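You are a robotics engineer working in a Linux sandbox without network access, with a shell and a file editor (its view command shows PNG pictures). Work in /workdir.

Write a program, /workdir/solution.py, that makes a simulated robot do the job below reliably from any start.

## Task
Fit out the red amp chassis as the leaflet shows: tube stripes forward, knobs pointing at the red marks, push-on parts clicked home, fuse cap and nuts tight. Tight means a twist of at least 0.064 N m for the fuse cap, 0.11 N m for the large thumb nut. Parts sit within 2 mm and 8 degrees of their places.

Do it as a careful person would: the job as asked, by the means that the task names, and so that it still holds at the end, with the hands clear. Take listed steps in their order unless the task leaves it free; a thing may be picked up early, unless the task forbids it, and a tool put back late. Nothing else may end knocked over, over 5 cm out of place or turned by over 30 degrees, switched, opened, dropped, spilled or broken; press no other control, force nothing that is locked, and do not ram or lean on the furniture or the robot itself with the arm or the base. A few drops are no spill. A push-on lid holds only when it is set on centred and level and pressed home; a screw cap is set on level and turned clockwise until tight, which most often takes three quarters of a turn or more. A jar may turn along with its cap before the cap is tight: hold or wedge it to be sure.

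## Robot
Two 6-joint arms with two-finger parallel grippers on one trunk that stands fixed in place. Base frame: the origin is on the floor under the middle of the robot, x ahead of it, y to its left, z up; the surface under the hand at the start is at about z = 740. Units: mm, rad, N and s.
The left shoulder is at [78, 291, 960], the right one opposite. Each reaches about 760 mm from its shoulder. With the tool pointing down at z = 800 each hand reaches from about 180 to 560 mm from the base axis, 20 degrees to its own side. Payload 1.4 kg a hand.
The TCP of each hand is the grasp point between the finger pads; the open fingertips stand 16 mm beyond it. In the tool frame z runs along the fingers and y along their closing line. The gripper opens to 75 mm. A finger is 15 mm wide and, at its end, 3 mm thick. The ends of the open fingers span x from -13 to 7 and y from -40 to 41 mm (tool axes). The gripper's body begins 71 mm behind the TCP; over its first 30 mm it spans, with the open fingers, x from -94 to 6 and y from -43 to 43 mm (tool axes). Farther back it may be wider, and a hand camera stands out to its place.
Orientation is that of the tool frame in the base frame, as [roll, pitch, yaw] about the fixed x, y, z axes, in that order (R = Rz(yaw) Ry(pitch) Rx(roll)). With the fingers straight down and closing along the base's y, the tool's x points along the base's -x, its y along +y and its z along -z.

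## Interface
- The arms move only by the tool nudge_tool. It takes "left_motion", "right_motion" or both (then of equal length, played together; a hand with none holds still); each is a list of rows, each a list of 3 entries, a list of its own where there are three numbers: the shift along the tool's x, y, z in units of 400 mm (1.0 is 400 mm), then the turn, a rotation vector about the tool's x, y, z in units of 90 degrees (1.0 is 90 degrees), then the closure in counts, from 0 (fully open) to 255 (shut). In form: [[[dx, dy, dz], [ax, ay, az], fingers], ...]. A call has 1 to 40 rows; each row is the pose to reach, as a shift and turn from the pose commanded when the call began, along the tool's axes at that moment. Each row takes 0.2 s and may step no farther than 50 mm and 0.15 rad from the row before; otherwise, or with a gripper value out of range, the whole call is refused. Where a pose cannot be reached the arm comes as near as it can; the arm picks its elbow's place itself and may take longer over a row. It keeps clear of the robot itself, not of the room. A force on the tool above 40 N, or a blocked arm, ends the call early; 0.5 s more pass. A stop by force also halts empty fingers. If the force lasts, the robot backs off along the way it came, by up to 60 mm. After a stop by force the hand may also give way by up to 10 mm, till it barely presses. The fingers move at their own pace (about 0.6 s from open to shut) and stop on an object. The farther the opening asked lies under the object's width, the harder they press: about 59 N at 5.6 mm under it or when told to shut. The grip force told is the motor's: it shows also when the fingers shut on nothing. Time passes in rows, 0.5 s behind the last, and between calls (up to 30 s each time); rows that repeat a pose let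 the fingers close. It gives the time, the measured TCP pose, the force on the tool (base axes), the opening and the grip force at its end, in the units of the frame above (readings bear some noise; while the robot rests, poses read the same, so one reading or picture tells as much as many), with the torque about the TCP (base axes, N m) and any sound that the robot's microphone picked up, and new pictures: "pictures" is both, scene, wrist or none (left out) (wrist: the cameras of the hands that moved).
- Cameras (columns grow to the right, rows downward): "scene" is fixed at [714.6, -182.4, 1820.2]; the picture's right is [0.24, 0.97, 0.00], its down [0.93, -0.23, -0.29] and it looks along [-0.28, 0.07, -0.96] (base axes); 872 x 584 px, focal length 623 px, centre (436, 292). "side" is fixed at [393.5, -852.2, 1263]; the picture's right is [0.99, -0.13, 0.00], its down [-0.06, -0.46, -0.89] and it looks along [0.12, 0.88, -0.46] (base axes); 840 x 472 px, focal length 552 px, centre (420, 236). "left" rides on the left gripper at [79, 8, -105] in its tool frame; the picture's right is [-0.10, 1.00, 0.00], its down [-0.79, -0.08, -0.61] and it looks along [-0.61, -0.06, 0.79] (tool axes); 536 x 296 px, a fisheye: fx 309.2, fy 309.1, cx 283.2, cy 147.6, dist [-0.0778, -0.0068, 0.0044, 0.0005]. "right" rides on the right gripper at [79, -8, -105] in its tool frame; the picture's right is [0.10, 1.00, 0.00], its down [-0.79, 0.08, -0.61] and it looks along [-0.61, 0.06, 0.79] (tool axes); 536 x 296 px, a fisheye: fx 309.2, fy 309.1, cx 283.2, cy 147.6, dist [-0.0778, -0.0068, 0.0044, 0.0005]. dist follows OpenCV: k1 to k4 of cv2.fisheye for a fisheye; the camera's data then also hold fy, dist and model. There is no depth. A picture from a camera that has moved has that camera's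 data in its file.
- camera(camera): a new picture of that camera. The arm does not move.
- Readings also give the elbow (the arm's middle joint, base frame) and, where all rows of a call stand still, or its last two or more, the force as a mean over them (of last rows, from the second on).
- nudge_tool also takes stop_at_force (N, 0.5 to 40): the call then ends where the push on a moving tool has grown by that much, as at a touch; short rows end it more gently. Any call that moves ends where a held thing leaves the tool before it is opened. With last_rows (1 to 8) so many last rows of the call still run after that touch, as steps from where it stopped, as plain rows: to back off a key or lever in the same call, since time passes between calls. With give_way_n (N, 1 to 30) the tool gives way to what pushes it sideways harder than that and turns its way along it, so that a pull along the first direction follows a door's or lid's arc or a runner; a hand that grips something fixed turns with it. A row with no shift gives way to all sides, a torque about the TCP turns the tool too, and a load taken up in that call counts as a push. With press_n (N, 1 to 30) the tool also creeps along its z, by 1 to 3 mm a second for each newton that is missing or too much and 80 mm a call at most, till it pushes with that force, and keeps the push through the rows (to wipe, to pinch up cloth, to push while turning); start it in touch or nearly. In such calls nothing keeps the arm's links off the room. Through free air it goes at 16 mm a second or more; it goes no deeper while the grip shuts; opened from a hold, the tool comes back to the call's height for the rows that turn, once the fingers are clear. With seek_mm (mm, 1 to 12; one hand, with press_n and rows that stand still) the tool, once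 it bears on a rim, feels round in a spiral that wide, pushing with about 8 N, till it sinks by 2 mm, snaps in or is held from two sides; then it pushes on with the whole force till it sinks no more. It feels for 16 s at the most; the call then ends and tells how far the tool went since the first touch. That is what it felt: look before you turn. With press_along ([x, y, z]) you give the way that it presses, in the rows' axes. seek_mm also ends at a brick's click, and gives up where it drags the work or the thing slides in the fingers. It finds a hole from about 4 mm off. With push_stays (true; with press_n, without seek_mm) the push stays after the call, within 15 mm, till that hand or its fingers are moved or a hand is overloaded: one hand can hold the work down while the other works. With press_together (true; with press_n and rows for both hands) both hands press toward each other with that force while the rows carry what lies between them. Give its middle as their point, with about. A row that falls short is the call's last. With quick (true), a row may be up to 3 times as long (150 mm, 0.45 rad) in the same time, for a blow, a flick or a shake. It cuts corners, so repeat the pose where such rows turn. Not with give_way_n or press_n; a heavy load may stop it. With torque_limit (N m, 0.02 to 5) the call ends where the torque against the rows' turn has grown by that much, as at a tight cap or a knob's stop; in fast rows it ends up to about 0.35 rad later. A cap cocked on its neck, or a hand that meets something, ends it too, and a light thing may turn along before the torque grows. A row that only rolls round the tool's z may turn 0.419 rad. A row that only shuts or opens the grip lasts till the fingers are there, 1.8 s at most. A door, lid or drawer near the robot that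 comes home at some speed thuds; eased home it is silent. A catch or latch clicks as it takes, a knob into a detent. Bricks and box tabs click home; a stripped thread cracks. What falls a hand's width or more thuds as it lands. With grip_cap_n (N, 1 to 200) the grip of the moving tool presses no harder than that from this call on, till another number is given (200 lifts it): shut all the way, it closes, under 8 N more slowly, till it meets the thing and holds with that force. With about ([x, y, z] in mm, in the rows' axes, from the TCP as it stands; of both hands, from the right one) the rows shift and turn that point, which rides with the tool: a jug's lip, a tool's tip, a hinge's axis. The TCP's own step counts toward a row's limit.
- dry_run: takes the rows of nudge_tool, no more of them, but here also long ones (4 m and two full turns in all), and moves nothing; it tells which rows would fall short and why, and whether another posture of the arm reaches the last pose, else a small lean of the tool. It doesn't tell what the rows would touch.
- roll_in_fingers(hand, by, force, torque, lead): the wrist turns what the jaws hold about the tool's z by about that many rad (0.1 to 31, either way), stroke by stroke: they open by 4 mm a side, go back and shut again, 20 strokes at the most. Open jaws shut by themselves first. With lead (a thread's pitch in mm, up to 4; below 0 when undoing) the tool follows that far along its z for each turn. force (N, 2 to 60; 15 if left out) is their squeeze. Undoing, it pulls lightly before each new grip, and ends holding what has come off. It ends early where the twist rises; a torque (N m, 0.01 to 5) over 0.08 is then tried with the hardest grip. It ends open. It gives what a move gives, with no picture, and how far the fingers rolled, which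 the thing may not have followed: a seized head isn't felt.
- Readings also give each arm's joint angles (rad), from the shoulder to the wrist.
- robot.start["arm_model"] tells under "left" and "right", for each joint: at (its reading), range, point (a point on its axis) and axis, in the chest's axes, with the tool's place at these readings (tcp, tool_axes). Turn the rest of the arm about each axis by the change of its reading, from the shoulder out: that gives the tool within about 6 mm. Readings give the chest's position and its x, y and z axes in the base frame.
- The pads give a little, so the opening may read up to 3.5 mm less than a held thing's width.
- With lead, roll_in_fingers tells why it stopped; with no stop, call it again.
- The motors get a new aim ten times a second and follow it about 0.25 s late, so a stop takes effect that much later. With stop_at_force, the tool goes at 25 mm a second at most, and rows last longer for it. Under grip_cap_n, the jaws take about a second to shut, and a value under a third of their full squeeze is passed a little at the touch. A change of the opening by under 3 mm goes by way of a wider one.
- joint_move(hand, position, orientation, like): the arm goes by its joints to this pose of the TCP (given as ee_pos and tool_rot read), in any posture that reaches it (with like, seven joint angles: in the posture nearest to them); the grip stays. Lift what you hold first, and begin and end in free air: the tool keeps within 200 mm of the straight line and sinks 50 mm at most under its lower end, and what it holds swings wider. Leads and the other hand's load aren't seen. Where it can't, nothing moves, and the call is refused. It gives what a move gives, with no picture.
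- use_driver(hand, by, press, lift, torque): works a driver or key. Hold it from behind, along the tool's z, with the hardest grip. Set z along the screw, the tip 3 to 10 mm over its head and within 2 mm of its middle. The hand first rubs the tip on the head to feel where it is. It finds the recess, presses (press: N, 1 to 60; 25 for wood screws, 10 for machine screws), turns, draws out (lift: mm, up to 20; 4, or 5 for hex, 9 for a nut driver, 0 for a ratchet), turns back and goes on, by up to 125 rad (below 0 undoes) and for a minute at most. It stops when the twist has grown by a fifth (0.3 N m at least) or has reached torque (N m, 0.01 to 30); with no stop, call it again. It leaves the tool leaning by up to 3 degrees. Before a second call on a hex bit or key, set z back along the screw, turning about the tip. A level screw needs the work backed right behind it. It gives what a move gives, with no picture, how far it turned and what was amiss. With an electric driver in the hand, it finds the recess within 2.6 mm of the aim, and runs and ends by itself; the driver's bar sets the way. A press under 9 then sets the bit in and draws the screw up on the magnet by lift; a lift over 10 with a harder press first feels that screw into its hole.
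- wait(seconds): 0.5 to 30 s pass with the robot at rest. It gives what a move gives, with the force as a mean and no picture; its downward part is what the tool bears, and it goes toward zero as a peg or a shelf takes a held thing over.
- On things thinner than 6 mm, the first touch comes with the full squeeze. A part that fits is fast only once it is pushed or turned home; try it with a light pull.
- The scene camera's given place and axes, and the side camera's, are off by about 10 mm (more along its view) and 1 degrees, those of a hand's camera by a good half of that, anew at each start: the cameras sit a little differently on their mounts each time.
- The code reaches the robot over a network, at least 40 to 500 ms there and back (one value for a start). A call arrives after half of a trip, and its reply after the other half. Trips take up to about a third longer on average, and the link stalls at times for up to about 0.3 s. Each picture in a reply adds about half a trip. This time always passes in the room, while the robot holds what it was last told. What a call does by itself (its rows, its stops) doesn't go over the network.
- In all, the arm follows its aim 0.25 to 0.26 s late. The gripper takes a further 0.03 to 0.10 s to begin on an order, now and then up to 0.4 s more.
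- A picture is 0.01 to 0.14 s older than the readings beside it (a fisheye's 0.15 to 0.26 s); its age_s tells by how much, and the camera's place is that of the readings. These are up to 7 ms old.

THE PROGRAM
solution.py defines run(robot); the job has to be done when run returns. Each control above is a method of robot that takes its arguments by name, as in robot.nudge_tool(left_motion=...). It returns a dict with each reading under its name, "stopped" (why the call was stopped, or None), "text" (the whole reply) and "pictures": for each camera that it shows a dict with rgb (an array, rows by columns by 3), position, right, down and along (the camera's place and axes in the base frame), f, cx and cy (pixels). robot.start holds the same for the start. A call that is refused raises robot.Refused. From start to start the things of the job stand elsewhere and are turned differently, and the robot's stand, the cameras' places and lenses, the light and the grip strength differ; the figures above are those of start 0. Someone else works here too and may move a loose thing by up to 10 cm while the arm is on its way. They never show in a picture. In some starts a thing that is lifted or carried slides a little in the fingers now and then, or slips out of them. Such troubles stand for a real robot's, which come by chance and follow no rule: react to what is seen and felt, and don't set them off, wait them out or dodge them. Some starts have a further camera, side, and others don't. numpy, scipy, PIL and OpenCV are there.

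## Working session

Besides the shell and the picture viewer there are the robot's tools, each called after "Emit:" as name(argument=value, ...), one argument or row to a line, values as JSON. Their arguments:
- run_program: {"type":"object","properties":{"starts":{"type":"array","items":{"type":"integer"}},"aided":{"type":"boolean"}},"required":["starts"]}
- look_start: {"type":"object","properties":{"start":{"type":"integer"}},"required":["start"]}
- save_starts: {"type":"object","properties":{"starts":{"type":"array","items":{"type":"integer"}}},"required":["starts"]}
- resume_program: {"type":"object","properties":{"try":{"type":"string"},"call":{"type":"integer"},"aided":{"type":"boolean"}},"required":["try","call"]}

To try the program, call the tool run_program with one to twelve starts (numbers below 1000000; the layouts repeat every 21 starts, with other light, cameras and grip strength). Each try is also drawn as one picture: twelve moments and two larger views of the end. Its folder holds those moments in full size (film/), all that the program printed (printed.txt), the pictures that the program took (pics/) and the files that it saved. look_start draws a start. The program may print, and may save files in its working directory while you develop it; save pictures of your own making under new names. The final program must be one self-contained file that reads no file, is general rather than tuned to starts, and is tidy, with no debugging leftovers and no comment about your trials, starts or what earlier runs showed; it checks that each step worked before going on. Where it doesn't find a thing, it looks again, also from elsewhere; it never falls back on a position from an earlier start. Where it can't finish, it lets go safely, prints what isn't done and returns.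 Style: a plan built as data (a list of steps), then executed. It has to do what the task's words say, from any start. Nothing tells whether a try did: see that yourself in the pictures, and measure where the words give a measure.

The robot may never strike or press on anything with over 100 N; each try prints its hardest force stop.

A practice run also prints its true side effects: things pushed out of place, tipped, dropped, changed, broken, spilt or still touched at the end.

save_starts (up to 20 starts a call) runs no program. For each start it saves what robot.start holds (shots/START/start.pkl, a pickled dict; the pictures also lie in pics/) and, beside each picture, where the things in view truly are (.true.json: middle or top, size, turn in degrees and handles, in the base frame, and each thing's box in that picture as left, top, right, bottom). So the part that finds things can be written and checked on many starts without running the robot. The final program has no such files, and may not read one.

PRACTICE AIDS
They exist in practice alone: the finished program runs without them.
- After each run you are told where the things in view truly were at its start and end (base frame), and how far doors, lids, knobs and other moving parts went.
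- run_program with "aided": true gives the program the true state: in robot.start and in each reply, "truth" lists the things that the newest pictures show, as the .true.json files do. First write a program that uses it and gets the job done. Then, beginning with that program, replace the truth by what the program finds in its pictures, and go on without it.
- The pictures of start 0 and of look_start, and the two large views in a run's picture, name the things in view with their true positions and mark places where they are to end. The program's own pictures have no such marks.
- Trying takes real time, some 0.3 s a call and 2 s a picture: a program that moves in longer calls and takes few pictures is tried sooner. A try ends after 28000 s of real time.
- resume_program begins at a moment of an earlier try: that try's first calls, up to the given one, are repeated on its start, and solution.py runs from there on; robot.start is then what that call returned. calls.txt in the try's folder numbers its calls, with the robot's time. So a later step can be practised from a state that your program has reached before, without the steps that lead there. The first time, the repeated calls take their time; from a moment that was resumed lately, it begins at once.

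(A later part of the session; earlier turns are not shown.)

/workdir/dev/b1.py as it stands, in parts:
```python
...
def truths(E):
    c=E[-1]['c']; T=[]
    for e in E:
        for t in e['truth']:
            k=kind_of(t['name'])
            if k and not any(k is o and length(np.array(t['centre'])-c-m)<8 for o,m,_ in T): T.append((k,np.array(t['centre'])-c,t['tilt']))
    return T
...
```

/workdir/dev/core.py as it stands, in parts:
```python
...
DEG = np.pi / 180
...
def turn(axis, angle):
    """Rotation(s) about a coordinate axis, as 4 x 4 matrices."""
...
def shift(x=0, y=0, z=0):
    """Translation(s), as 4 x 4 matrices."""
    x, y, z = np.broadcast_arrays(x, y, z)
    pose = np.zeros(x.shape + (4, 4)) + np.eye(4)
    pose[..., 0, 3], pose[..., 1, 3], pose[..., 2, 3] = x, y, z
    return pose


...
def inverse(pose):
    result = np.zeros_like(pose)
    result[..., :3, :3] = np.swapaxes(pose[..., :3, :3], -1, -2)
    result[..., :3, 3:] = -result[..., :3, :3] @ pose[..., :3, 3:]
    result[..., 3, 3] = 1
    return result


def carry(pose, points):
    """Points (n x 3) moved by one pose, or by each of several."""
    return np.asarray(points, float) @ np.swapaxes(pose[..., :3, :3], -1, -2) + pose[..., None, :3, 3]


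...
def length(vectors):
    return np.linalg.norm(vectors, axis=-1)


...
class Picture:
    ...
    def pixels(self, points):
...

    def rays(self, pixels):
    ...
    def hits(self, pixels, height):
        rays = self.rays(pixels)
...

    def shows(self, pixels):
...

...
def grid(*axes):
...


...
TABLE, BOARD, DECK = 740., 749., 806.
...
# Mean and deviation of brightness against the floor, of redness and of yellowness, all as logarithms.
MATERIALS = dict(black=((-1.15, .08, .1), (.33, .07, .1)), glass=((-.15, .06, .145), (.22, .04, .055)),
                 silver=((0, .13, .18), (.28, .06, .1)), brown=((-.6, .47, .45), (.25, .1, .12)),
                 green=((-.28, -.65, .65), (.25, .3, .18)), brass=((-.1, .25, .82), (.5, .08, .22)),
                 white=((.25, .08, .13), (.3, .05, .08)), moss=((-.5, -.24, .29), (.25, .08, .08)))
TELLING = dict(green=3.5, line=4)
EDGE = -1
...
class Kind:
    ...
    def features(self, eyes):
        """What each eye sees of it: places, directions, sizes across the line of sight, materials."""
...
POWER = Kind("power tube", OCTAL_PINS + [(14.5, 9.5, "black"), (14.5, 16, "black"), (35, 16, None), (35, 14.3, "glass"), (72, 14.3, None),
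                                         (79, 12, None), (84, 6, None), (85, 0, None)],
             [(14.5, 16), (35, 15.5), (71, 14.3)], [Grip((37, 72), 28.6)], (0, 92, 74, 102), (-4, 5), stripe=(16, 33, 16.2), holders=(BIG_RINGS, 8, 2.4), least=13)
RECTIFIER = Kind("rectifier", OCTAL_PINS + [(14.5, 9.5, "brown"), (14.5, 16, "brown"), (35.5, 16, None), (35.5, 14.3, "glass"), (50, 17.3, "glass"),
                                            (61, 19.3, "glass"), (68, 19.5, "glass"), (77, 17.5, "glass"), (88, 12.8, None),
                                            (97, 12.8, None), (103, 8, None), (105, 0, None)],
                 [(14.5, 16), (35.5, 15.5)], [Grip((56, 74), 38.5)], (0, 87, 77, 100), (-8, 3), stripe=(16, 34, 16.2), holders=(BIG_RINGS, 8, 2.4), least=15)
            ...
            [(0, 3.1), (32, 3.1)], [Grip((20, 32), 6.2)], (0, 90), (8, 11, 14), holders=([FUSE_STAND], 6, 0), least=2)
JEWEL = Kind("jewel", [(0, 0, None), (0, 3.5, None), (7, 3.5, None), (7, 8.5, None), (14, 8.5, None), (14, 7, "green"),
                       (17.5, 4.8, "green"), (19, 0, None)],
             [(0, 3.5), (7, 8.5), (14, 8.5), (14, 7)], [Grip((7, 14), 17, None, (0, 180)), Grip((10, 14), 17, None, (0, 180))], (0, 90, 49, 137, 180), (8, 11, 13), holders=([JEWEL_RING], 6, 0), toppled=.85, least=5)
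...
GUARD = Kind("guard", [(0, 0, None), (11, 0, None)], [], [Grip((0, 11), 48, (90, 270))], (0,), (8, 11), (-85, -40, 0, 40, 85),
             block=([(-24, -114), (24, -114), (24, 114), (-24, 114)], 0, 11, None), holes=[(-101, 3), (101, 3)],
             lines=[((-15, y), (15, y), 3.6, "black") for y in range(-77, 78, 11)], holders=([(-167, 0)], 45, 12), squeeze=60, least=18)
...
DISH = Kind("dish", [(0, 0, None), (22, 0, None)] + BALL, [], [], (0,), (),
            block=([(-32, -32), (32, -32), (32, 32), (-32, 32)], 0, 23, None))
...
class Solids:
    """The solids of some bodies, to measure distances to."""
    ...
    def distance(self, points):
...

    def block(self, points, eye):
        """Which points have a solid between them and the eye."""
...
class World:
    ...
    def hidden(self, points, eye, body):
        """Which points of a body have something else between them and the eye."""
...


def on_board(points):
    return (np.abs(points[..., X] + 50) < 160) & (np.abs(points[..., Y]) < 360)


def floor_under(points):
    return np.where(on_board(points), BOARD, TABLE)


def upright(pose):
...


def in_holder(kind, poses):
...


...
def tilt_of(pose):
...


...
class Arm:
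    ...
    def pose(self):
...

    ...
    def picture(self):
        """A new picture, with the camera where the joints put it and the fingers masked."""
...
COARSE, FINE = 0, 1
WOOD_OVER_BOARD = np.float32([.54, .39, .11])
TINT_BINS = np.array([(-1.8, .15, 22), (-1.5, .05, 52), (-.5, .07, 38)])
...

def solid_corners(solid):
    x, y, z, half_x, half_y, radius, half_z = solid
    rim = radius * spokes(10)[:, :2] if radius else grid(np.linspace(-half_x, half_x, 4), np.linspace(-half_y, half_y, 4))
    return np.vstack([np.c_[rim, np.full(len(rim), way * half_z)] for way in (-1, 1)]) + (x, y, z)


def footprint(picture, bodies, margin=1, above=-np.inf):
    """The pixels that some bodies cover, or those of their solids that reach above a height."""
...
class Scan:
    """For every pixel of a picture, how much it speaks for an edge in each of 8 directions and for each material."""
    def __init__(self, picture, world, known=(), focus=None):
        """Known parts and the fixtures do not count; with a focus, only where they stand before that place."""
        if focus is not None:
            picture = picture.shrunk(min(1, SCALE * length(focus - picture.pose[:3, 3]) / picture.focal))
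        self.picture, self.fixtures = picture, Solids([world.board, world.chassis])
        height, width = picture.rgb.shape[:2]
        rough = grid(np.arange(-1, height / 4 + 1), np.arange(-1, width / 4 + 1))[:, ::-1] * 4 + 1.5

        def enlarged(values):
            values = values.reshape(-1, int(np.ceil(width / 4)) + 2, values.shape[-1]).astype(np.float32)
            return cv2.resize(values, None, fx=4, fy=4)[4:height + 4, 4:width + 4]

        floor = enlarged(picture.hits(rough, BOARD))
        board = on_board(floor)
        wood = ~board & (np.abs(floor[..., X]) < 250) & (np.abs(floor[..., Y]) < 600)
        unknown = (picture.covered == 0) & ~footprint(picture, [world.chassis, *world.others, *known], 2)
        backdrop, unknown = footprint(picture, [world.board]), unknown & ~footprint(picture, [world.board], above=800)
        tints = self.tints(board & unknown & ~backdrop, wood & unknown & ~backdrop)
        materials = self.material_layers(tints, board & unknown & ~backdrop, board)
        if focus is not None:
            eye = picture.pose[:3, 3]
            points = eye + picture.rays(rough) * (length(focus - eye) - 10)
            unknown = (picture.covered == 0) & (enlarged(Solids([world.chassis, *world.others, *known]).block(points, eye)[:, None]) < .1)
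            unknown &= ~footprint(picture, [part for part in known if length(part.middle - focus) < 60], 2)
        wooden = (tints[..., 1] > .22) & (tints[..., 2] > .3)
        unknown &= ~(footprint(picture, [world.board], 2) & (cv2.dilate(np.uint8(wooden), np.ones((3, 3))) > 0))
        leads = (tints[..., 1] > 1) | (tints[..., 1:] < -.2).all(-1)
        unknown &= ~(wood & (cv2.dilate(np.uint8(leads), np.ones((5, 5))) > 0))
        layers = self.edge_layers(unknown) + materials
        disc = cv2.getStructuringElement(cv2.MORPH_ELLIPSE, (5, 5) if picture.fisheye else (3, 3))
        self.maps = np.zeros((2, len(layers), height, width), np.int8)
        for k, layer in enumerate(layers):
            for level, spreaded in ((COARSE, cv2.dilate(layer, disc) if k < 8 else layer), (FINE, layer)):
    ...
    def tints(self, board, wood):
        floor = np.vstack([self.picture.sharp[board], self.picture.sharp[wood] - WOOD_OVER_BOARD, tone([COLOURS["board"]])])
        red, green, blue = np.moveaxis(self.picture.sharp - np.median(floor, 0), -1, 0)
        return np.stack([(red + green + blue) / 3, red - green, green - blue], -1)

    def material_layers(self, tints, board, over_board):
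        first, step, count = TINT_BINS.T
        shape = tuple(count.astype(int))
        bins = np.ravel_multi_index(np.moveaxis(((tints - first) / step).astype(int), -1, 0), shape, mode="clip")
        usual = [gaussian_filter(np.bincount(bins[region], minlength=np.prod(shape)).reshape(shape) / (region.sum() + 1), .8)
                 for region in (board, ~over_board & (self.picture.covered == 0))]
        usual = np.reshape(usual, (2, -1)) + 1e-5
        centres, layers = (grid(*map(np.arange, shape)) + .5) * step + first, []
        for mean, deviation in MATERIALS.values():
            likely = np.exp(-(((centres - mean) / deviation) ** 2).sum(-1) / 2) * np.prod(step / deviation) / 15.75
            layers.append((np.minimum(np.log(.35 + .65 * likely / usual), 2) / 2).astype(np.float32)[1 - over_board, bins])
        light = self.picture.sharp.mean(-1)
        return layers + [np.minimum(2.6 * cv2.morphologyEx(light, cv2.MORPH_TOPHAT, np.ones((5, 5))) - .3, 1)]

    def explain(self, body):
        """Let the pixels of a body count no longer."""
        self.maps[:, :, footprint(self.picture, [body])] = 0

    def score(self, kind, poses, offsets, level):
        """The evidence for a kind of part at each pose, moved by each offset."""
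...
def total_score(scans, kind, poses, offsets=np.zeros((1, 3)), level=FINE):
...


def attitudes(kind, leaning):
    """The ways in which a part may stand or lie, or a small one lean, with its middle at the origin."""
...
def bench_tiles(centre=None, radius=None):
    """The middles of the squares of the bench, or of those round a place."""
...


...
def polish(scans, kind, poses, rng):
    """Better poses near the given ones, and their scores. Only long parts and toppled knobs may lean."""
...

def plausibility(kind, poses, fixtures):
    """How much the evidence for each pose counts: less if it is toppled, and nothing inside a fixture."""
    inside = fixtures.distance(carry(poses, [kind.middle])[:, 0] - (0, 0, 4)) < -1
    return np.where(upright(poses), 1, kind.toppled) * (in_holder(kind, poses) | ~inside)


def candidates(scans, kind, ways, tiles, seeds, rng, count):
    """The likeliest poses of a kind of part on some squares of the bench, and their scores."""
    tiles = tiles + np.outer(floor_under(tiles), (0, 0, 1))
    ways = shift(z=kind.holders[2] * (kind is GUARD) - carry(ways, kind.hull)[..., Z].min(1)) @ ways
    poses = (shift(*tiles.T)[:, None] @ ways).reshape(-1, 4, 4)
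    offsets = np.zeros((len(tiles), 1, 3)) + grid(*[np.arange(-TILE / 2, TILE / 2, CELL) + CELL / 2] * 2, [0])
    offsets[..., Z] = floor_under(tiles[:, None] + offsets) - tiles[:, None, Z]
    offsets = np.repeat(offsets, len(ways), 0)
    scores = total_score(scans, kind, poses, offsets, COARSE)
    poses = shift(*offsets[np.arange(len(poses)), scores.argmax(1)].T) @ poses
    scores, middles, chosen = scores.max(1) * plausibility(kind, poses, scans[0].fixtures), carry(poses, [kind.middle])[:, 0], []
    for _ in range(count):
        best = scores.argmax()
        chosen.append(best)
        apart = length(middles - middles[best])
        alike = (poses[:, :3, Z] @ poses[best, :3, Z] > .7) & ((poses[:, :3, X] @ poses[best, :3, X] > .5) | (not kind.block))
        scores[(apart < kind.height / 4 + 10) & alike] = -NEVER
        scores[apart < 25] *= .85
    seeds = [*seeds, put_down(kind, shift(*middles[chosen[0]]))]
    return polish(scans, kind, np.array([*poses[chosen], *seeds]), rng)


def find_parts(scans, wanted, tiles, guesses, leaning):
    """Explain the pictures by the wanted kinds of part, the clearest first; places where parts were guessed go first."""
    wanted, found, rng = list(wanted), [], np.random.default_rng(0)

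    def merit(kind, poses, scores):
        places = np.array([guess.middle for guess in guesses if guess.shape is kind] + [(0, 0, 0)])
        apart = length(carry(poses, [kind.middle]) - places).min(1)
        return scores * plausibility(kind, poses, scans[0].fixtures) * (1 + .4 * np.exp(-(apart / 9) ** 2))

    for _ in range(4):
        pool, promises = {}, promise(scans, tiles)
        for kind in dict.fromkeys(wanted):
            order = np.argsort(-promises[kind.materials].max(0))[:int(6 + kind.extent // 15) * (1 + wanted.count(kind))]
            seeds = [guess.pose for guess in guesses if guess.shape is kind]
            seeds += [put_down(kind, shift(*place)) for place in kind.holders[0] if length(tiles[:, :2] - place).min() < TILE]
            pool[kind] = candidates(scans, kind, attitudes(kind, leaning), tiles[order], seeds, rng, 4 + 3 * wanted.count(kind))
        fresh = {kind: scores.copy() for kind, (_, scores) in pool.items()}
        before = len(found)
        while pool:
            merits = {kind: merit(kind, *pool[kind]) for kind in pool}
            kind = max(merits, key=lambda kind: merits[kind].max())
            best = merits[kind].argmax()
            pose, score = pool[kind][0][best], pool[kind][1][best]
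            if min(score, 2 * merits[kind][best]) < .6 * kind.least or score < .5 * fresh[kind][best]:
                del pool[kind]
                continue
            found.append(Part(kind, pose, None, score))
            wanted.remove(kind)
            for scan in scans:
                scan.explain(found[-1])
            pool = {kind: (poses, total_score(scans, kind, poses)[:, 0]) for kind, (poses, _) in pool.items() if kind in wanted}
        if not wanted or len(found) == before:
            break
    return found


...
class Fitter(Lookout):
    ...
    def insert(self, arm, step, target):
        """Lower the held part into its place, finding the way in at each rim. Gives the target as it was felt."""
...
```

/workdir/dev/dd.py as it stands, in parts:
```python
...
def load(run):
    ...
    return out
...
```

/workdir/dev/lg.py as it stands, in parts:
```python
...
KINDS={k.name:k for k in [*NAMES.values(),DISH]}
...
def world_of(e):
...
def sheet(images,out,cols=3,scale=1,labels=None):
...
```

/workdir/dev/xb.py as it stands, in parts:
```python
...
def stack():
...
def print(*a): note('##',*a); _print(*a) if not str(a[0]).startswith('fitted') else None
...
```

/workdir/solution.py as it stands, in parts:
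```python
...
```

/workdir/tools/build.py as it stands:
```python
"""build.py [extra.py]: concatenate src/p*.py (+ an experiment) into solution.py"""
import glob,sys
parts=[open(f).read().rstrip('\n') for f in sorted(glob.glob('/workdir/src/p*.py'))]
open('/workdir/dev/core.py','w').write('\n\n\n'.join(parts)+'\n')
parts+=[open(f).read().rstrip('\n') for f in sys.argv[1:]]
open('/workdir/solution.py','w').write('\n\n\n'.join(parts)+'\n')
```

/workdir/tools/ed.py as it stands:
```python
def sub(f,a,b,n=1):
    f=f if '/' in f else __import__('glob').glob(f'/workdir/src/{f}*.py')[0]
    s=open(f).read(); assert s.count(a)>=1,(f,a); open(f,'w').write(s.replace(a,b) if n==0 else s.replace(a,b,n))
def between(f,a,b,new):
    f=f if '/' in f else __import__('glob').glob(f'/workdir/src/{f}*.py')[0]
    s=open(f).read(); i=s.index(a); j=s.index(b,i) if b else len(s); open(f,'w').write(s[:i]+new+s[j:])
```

View /workdir/v/m.png

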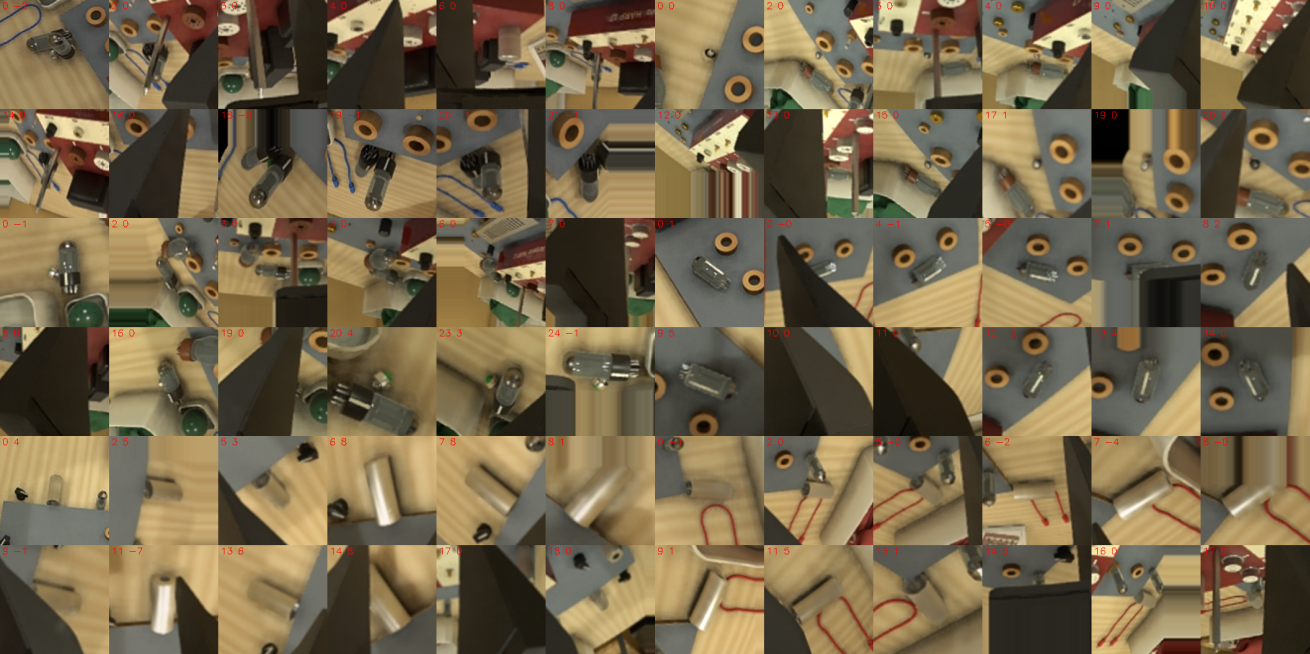

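```bash
cd /workdir/dev && cat > m1.py <<'E'
"""tints of materials on true parts, by floor"""
from b1 import *
def one(f):
    cv2.setNumThreads(1)
    E=pickle.load(open(f,'rb')); last=[e for e in E if 'parts' in e][-1]; w=world_of(last); w.parts=[]; P=[picture(e) for e in E]; TT=[]
    old=Scan.material_layers
    def spy(s,tints,*a): s.tint=tints.astype(np.float16); return old(s,tints,*a)
    Scan.material_layers=spy
    S=[Scan(p,w,[]) for p in P]; Scan.material_layers=old; out=[]; poses_out=[]
    for k,m,t in truths(E):
        if k in(GUARD,FUSE,CAP,NUT): continue
        wood=not on_board(m)
        if t<3 and k is not KNOB: pose=shift(*m-k.middle)
        elif t<3: continue
        else:
            A=attitudes(k,False); A=A[np.abs(tilt_of(A)/DEG-t)<12] if k is not SHIELD else A[tilt_of(A)>1]
            if not len(A): continue
            A=np.concatenate([turn(Z,a*DEG)@A for a in (0,7.5 if k.height>50 else 15)])
            ps,sc=polish(S,k,(shift(*m)@A)[np.argsort(-total_score(S,k,shift(*m)@A,level=COARSE)[:,0])[:4]],np.random.default_rng(0)); pose=ps[sc.argmax()]
            poses_out.append((k.name,m,t,pose,sc.max()))
            if length(carry(pose,[k.middle])[0]-m)>4: continue
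        for p,s in zip(P,S):
            eye=p.pose[:3,3]
            if p.fisheye and length(eye-m)>420: continue
            pts,d,sz,mat=k.features(carry(inverse(pose),[eye])); ok=(mat>=0)&(sz[0]>.3*k.fixed[:,6].mean()*0+.5); W=carry(pose,pts[0,ok]); px=p.pixels(W)
            v=p.shows(px)&(carry(inverse(p.pose),W)[:,2]>40)&~w.hidden(W,eye,None)
            if v.sum()<5: continue
            ix=np.round(px[v]).astype(int); fl=p.hits(px[v],BOARD)
            out+=[(k.name,int(mm),t>3,wood,bool(b),*s.tint[y,x]) for (x,y),mm,b in zip(ix,mat[ok][v],on_board(fl))]
    return out,poses_out
if __name__=='__main__':
    F=[f for f in sorted(glob.glob('bench/s_*.pkl')) if f[:-4].split('_')[-1] in '106 127 253 254 255 256 257 112 259 260 156 157 138 160 161 141 124'.split()]
    with mp.Pool(2) as pool: R=pool.map(one,F)
    pickle.dump((F,R),open('/tmp/m1.pkl','wb'))
    rows=[r for o,_ in R for r in o]; names=[*MATERIALS,'line']; np.set_printoptions(precision=2)
    for key in sorted({r[:4] for r in rows}):
        a=np.array([r[5:] for r in rows if r[:4]==key],float); print(key[0],names[key[1]],'lying' if key[2] else 'up','wood' if key[3] else 'board',len(a),np.median(a,0),(np.percentile(a,84,0)-np.percentile(a,16,0))/2)
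E
time python3 m1.py
```

```text
jewel green up board 773 [-0.22 -0.53  0.58] [0.19 0.37 0.21]
jewel green up wood 1027 [-0.23 -0.49  0.61] [0.2  0.37 0.17]
jewel green lying wood 167 [-0.3  -0.45  0.66] [0.19 0.39 0.15]
knob black lying wood 1211 [-0.88  0.13  0.22] [0.37 0.04 0.1 ]
knob line lying wood 75 [-0.17  0.09  0.16] [0.4  0.03 0.06]
power tube black up board 2025 [-0.9   0.11  0.13] [0.38 0.06 0.1 ]
power tube black up wood 624 [-0.82  0.13  0.21] [0.4  0.05 0.11]
power tube black lying board 353 [-0.69  0.08  0.1 ] [0.28 0.04 0.06]
power tube black lying wood 973 [-0.73  0.11  0.17] [0.35 0.05 0.1 ]
power tube glass up board 3564 [-0.06  0.04  0.11] [0.22 0.02 0.04]
power tube glass up wood 1117 [-0.08  0.05  0.11] [0.22 0.02 0.04]
power tube glass lying board 495 [-0.11  0.02  0.07] [0.1  0.02 0.02]
power tube glass lying wood 1382 [-0.11  0.02  0.08] [0.11 0.03 0.04]
preamp tube glass up board 8505 [-0.17  0.04  0.09] [0.18 0.03 0.04]
preamp tube glass up wood 1099 [-0.05  0.06  0.13] [0.16 0.03 0.04]
preamp tube glass lying board 2367 [-0.13  0.01  0.06] [0.15 0.02 0.03]
rectifier glass lying board 3618 [-0.09  0.01  0.06] [0.12 0.02 0.03]
rectifier glass lying wood 2230 [-0.06  0.02  0.09] [0.12 0.03 0.04]
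rectifier brown lying board 1313 [-0.42  0.4   0.33] [0.29 0.1  0.13]
rectifier brown lying wood 800 [-0.43  0.4   0.35] [0.27 0.1  0.1 ]
shield silver up board 7388 [-0.16  0.08  0.09] [0.18 0.06 0.1 ]
shield silver up wood 5757 [0.02 0.15 0.25] [0.16 0.03 0.08]
shield silver lying wood 3872 [0.18 0.14 0.25] [0.15 0.04 0.07]
real	0m43.083s
user	1m13.656s
sys	0m5.709s
```

```bash
cd /workdir && cat > dev/b2.py <<'E'
"""b2.py [starts] : close-look benchmark: scores of true and false suspects"""
from b1 import *
def one(f):
    cv2.setNumThreads(1); out=[]; seen=[]
    for name,centre,E,res in pickle.load(open(f,'rb')):
        kind=KINDS[name]; T=[(length(m-centre),m,t) for k,m,t in truths(E) if k is kind]; d,m,t=min(T,key=lambda x:x[0],default=(999,None,None)); true=d<25
        if true and t<3 and on_board(m) and kind is not JEWEL or kind is GUARD: continue
        if true and t<3 and kind in(POWER,RECTIFIER): continue
        if sum(k is kind and length(c-centre)<25 for k,c in seen)>=2: continue
        seen.append((kind,centre)); w=world_of(E[-1]); P=[picture(e) for e in E]
        near=[o for o in w.parts if length(o.middle-centre)<45 and not o.fitted and o.shape is not DISH]
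        if not any(o.shape is kind for o in near): continue
        rest=[o for o in w.parts if o not in near]; t0=time.process_time()
        S=[Scan(p,w,rest,centre) for p in P]; found=find_parts(S,[o.shape for o in near],bench_tiles(centre,32),near,len(P)>2)
        same=min((o for o in found if o.shape is kind),key=lambda o:length(o.middle-centre),default=None)
        ok=bool(same and true and length(same.middle-m)<8)
        out.append((name,true,ok,same.score if same else 0,len(P),os.path.basename(f)[2:-4],centre.round(),t,same and round(tilt_of(same.pose)/DEG),E[0]['i']))
    return out
if __name__=='__main__':
    F=sorted(glob.glob('/workdir/dev/bench/i_*.pkl')); F=[f for f in F if len(sys.argv)<2 or f[:-4].split('_')[-1] in sys.argv[1:]]
    with mp.Pool(2) as pool: R=[r for o in pool.imap(one,F) for r in o]
    pickle.dump(R,open('/tmp/b2.pkl','wb'))
    for name in sorted({r[0] for r in R}):
        print(name,'least',KINDS[name].least)
        print('   true ',' '.join('%.0f%s'%(r[3],'' if abs(r[8]-r[7])<15 or name=='shield' else '(t%d/%d %s)'%(r[8],r[7],r[5])) for r in sorted(R,key=lambda r:r[3]) if r[0]==name and r[2]))
        print('   wrong',' '.join('%.0f(%s #%d)'%(r[3],r[5],r[9]) for r in sorted(R,key=lambda r:r[3]) if r[0]==name and r[1] and not r[2]))
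        print('   false',' '.join('%.0f'%r[3]+('(%s #%d %d,%d)'%(r[5],r[9],*r[6][:2]) if r[3]>KINDS[name].least else '') for r in sorted(R,key=lambda r:r[3]) if r[0]==name and not r[1]))
E
cat > /tmp/e.py <<'E'
from ed import *
sub('p3','''MATERIALS = dict(black=((-1.15, .08, .1), (.33, .07, .1)), glass=((-.15, .06, .145), (.22, .04, .055)),
                 silver=((0, .13, .18), (.28, .06, .1)), brown=((-.6, .47, .45), (.25, .1, .12)),
                 green=((-.28, -.65, .65), (.25, .3, .18)), brass=((-.1, .25, .82), (.5, .08, .22)),
                 white=((.25, .08, .13), (.3, .05, .08)), moss=((-.5, -.24, .29), (.25, .08, .08)))
''','''MATERIALS = dict(black=((-1.05, .1, .14), (.36, .06, .1)), glass=((-.11, .035, .1), (.19, .035, .05)),
                 silver=((-.12, .07, .09), (.22, .055, .09)), brown=((-.5, .42, .38), (.28, .1, .13)),
                 green=((-.26, -.58, .62), (.23, .3, .18)), brass=((-.1, .25, .82), (.5, .08, .22)),
                 white=((.25, .08, .13), (.3, .05, .08)), moss=((-.5, -.24, .29), (.25, .08, .08)),
                 chrome=((-.25, .05, .08), (.55, .06, .1)))
MIRRORING = dict(silver=.6, chrome=.5)
''')
sub('p3','''[(0, 0, None), (0, 3.5, None), (7, 3.5, None), (7, 8.5, None), (14, 8.5, None), (14, 7, "green"),''',
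'''[(0, 0, "chrome"), (0, 3.5, "chrome"), (7, 3.5, "chrome"), (7, 8.5, "chrome"), (14, 8.5, None), (14, 7, "green"),''')
sub('p7','''self.picture, self.fixtures = picture, Solids([world.board, world.chassis])''','''self.picture, self.bodies = picture, [world.board, world.chassis, *known]''')
between('p7','''        unknown = (picture.covered == 0) & ~footprint(picture, [world.chassis, *world.others, *known], 2)''','''        wooden = ''','''        visible = (picture.covered == 0) & ~footprint(picture, [world.board], 5, above=800)
        unknown = visible & ~footprint(picture, [world.chassis, *world.others, *known], 2)
        bare = unknown & ~footprint(picture, [world.board])
        tints = self.tints(board & bare, wood & bare)
        materials = self.material_layers(tints, [board & bare, wood & bare, ~board & (picture.covered == 0)], 2 - 2 * board - wood)
        if focus is not None:
            eye = picture.pose[:3, 3]
            points = eye + picture.rays(rough) * (length(focus - eye) - 10)
            unknown = visible & (enlarged(Solids([world.chassis, *world.others, *known]).block(points, eye)[:, None]) < .1)
            unknown &= ~footprint(picture, [part for part in known if Solids([part]).distance([focus]) < 40], 2)
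''')
between('p7','''    def material_layers(''','''        light = ''','''    def material_layers(self, tints, samples, grounds):
        """How much likelier each pixel is for each material than for its ground: the board, the table or what lies beyond."""
        first, step, count = TINT_BINS.T
        shape = tuple(count.astype(int))
        bins = np.ravel_multi_index(np.moveaxis(((tints - first) / step).astype(int), -1, 0), shape, mode="clip")
        usual = np.array([gaussian_filter(np.bincount(bins[region], minlength=np.prod(shape)).reshape(shape) * 1., .8).ravel()
                          for region in samples])
        usual[1] += 300 * usual[2] / (usual[2].sum() + 1)
        usual = usual / (usual.sum(1, keepdims=True) + 1) + 1e-5
        centres, layers = (grid(*map(np.arange, shape)) + .5) * step + first, []
        for name, (mean, deviation) in MATERIALS.items():
            means = mean + np.outer((0, 1, 1), tinted(WOOD_OVER_BOARD))[:, None] * MIRRORING.get(name, 0)
            likely = np.exp(-(((centres - means) / deviation) ** 2).sum(-1) / 2) * np.prod(step / deviation) / 15.75
            layers.append((np.minimum(np.log(.35 + .65 * likely / usual), 2) / 2).astype(np.float32)[grounds, bins])
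''')
sub('p7','''        red, green, blue = np.moveaxis(self.picture.sharp - np.median(floor, 0), -1, 0)
        return np.stack([(red + green + blue) / 3, red - green, green - blue], -1)
''','''        return tinted(self.picture.sharp - np.median(floor, 0))
''')
sub('p7','''def solid_corners(''','''def tinted(tones):
    red, green, blue = np.moveaxis(tones, -1, 0)
    return np.stack([(red + green + blue) / 3, red - green, green - blue], -1)


def solid_corners(''')
sub('p7','''        self.maps[:, :, footprint(self.picture, [body])] = 0
''','''        self.maps[:, :, footprint(self.picture, [body])] = 0
        self.bodies = [*self.bodies, body]
''')
between('p7','''def plausibility(''','''def candidates(''','''def plausibility(kind, poses, bodies):
    """How much the evidence for each pose counts: less if it is toppled, and nothing inside something else."""
    middles, solids = carry(poses, [kind.middle])[:, 0], Solids(bodies)
    inside = np.minimum(solids.distance(middles - (0, 0, 4)), solids.distance(middles + (0, 0, 5))) < -1
    return np.where(upright(poses), 1, kind.toppled) * (in_holder(kind, poses) | ~inside)


''')
sub('p7','scans[0].fixtures','scans[0].bodies',0)
sub('p7','''    for _ in range(4):
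        pool, promises''','''    for lap in range(1, 5):
        pool, promises''')
sub('p7','''[:int(6 + kind.extent // 15) * (1 + wanted.count(kind))]''','''[:int(6 + kind.extent // 15) * (1 + wanted.count(kind)) * lap]''')
sub('p7','''        if not wanted or len(found) == before:''','''        if not wanted or len(found) == before and (lap > 2 or len(tiles) < 20):''')
E
PYTHONPATH=tools python3 /tmp/e.py && python3 tools/build.py && cd dev && time python3 b1.py 106 127 148 254 256 112 259 156 157 138
```

```text
01_106 39s | preamp tube s11 d1 t87/90 | FALSE shield [ 256 -357] s7 | MISS shield [-101  394] t90
01_127 39s
01_148 36s | shield s17 d4 t82/90
02_254 42s | knob s6 d1 t94/29
04_256 36s | FALSE jewel [-100 -299] s3 | MISS jewel [ 138 -202] t180
07_112 49s | knob s13 d3 t0/0 | shield s9 d6 t100/90
07_259 46s
09_156 37s | knob s16 d8 t0/0 | FALSE jewel [-101 -301] s9 | MISS jewel [ 156 -293] t90
10_157 37s
12_138 35s | shield s11 d7 t85/90 | FALSE jewel [-101 -299] s7 | MISS jewel [  -4 -465] t90
bad 8
real	3m26.423s
user	6m26.961s
sys	0m10.847s
```

```bash
cd /workdir && cd dev && cat > t13.py <<'E'
"""t13.py START name x y : evidence layers at a true part in the survey"""
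from b1 import *
f=glob.glob('bench/s_*_%s.pkl'%sys.argv[1])[0]; kind=KINDS[sys.argv[2]]; place=np.array([float(sys.argv[3]),float(sys.argv[4]),755])
E=pickle.load(open(f,'rb')); last=[e for e in E if 'parts' in e][-1]; w=world_of(last); w.parts=[]; P=[picture(e) for e in E]; S=[Scan(p,w,[]) for p in P]
k,m,t=min((x for x in truths(E) if x[0] is kind),key=lambda x:length(x[1]-place))
poses,scores=candidates(S,kind,attitudes(kind,False),bench_tiles(m,20),[],np.random.default_rng(0),6); b=scores.argmax(); print(m,t,scores.round(),tilt_of(poses)/DEG)
ims=[];lab=[]
for e,p,s in zip(E,P,S):
    c=p.pixels(m[None])[0]
    if p.shows(c[None])[0] and carry(inverse(p.pose),[m])[0,2]>0 and (length(p.pose[:3,3]-m)<420 or not p.fisheye):
        cut=lambda im: cv2.getRectSubPix(im,(80,80),tuple(map(float,c)))
        L=s.maps[FINE].astype(float); mat=L[8+kind.materials[-1]]; ed=L[:8].max(0)
        col=lambda a: np.uint8(np.clip(np.dstack([128-1.27*a,128+1.27*a,128+0*a]),0,255))
        ims.append(np.vstack([cut(p.rgb),cut(col(mat)),cut(col(ed))])); lab.append('%d %.0f'%(e['i'],total_score([s],kind,poses[b:b+1])[0,0]))
sheet(ims[:9],'t13_%s.png'%sys.argv[1],9,1.6,lab)
E
python3 t13.py 254 knob -223 245 & python3 t13.py 106 shield -101 394; wait; cd ../v; python3 - <<'E'
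import cv2,numpy as np
I=[cv2.imread(f) for f in('t13_254.png','t13_106.png')]; w=max(i.shape[1] for i in I)
cv2.imwrite('m.png',np.vstack([np.pad(i,((0,0),(0,w-i.shape[1]),(0,0))) for i in I]))
E
```

```text
[-101.  394.  754.] 90 [  7.   4. -18.  -4. -32. -34. -43.] [82.6 98.4 91.6 76.2 90.  98.1  0. ]
[-223.  245.  753.] 29 [ 4.  3.  5. -9.  5.  7. -8.] [  0.   82.4 180.  180.   89.5 118.8   0. ]
```

View /workdir/v/m.png

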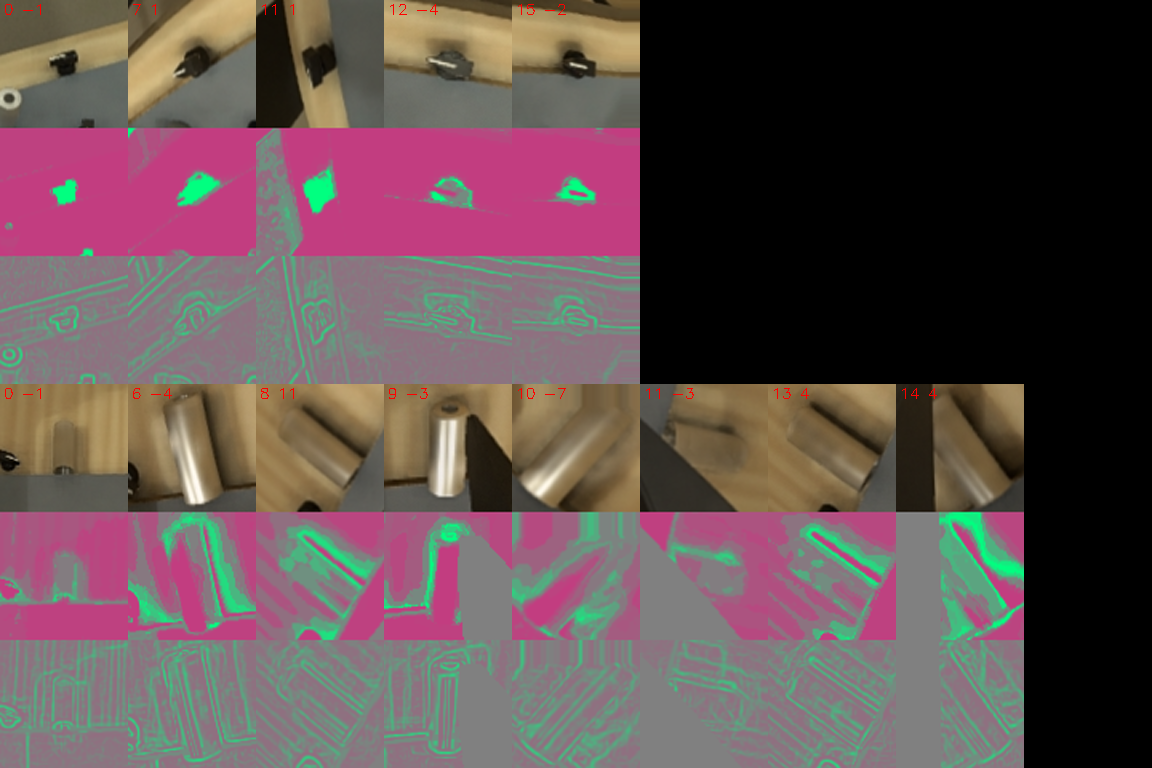

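```bash
cd /workdir && cat > /tmp/e.py <<'E'
from ed import *
sub('p4','''def on_board(points):
    return (np.abs(points[..., X] + 50) < 160) & (np.abs(points[..., Y]) < 360)


def floor_under(points):
    return np.where(on_board(points), BOARD, TABLE)
''','''def on_board(points, margin=0):
    return (np.abs(points[..., X] + 50) < 160 - margin) & (np.abs(points[..., Y]) < 360 - margin)


def floor_under(points):
    """The height of the board or, beside it and on its very edge, of the table."""
    return np.where(on_board(points, 3), BOARD, TABLE)
''')
sub('p7','''            likely = np.exp(-(((centres - means) / deviation) ** 2).sum(-1) / 2) * np.prod(step / deviation) / 15.75
''','''            likely = density(means, deviation)
            likely = .8 * likely + .2 * density(*HIGHLIGHT) if name in MIRRORING else likely
''')
sub('p7','''        for name, (mean, deviation) in MATERIALS.items():''','''
        def density(mean, deviation):
            return np.exp(-(((centres - mean) / deviation) ** 2).sum(-1) / 2) * np.prod(step / deviation) / 15.75

        for name, (mean, deviation) in MATERIALS.items():''')
sub('p3','''MIRRORING = dict(silver=.6, chrome=.5)
''','''MIRRORING, HIGHLIGHT = dict(silver=.6, chrome=.5), ((.65, .08, .12), (.3, .05, .08))
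''')
sub('p7','attitudes(kind, leaning), tiles[order]','attitudes(kind, leaning or lap == 2), tiles[order]')
E
PYTHONPATH=tools python3 /tmp/e.py && python3 tools/build.py && cd dev && cat > /tmp/c.py <<'E'
import sys; sys.path.insert(0,'/workdir/dev')
from b1 import *
E=pickle.load(open('/workdir/dev/bench/s_09_156.pkl','rb')); last=[e for e in E if 'parts' in e][-1]; w=world_of(last); w.parts=[]
ims=[];lab=[];m=np.array([-100,-300,756.])
for e in E:
    p=picture(e); c=p.pixels(m[None])[0]
    if p.shows(c[None])[0] and carry(inverse(p.pose),[m])[0,2]>0 and (length(p.pose[:3,3]-m)<420 or not p.fisheye):
        s=Scan(p,w,[]); cut=lambda im: cv2.getRectSubPix(im,(50,50),tuple(map(float,c))); L=s.maps[FINE].astype(float)
        col=lambda a: np.uint8(np.clip(np.dstack([128-1.27*a,128+1.27*a,128+0*a]),0,255))
        ims.append(np.vstack([cut(p.rgb),cut(col(L[8+4])),cut(col(L[:8].max(0)))])); lab.append('%d %.1f'%(e['i'],total_score([s],JEWEL,shift(-101,-301,749)[None])[0,0]))
sheet(ims[:9],'p.png',9,2.4,lab)
E
python3 /tmp/c.py; (time python3 b2.py > /tmp/b2.out) 2>/tmp/b2.err &
```

```text
(no output)
```

View /workdir/v/p.png

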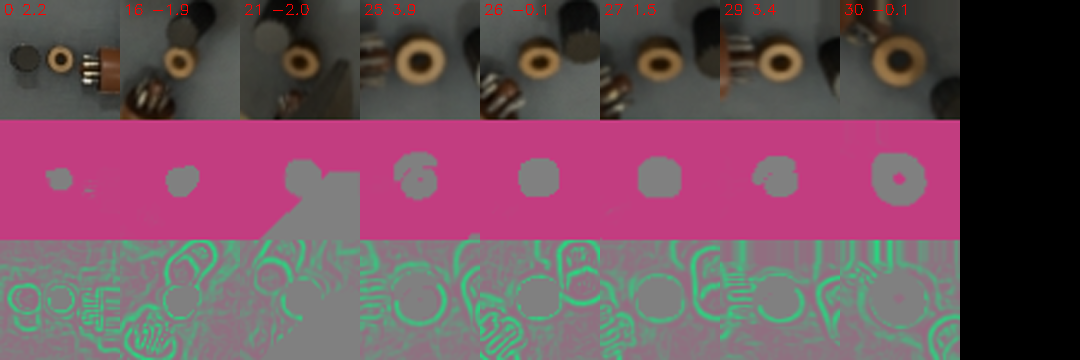

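```bash
cd /workdir; cat /tmp/b2.out | tail -60; cat /tmp/b2.err | tail; ps aux | grep python | head; wc -l src/*
```

```text
agent    11767  0.0  0.0   4320  2644 ?        S    08:04   0:00 grep python
   191 src/p1_geometry.py
   233 src/p2_pictures.py
   286 src/p3_shapes.py
   214 src/p4_world.py
   250 src/p5_arm.py
   299 src/p6_planning.py
   334 src/p7_finding.py
   286 src/p8_looking.py
   380 src/p9_fitting.py
  2473 total
```

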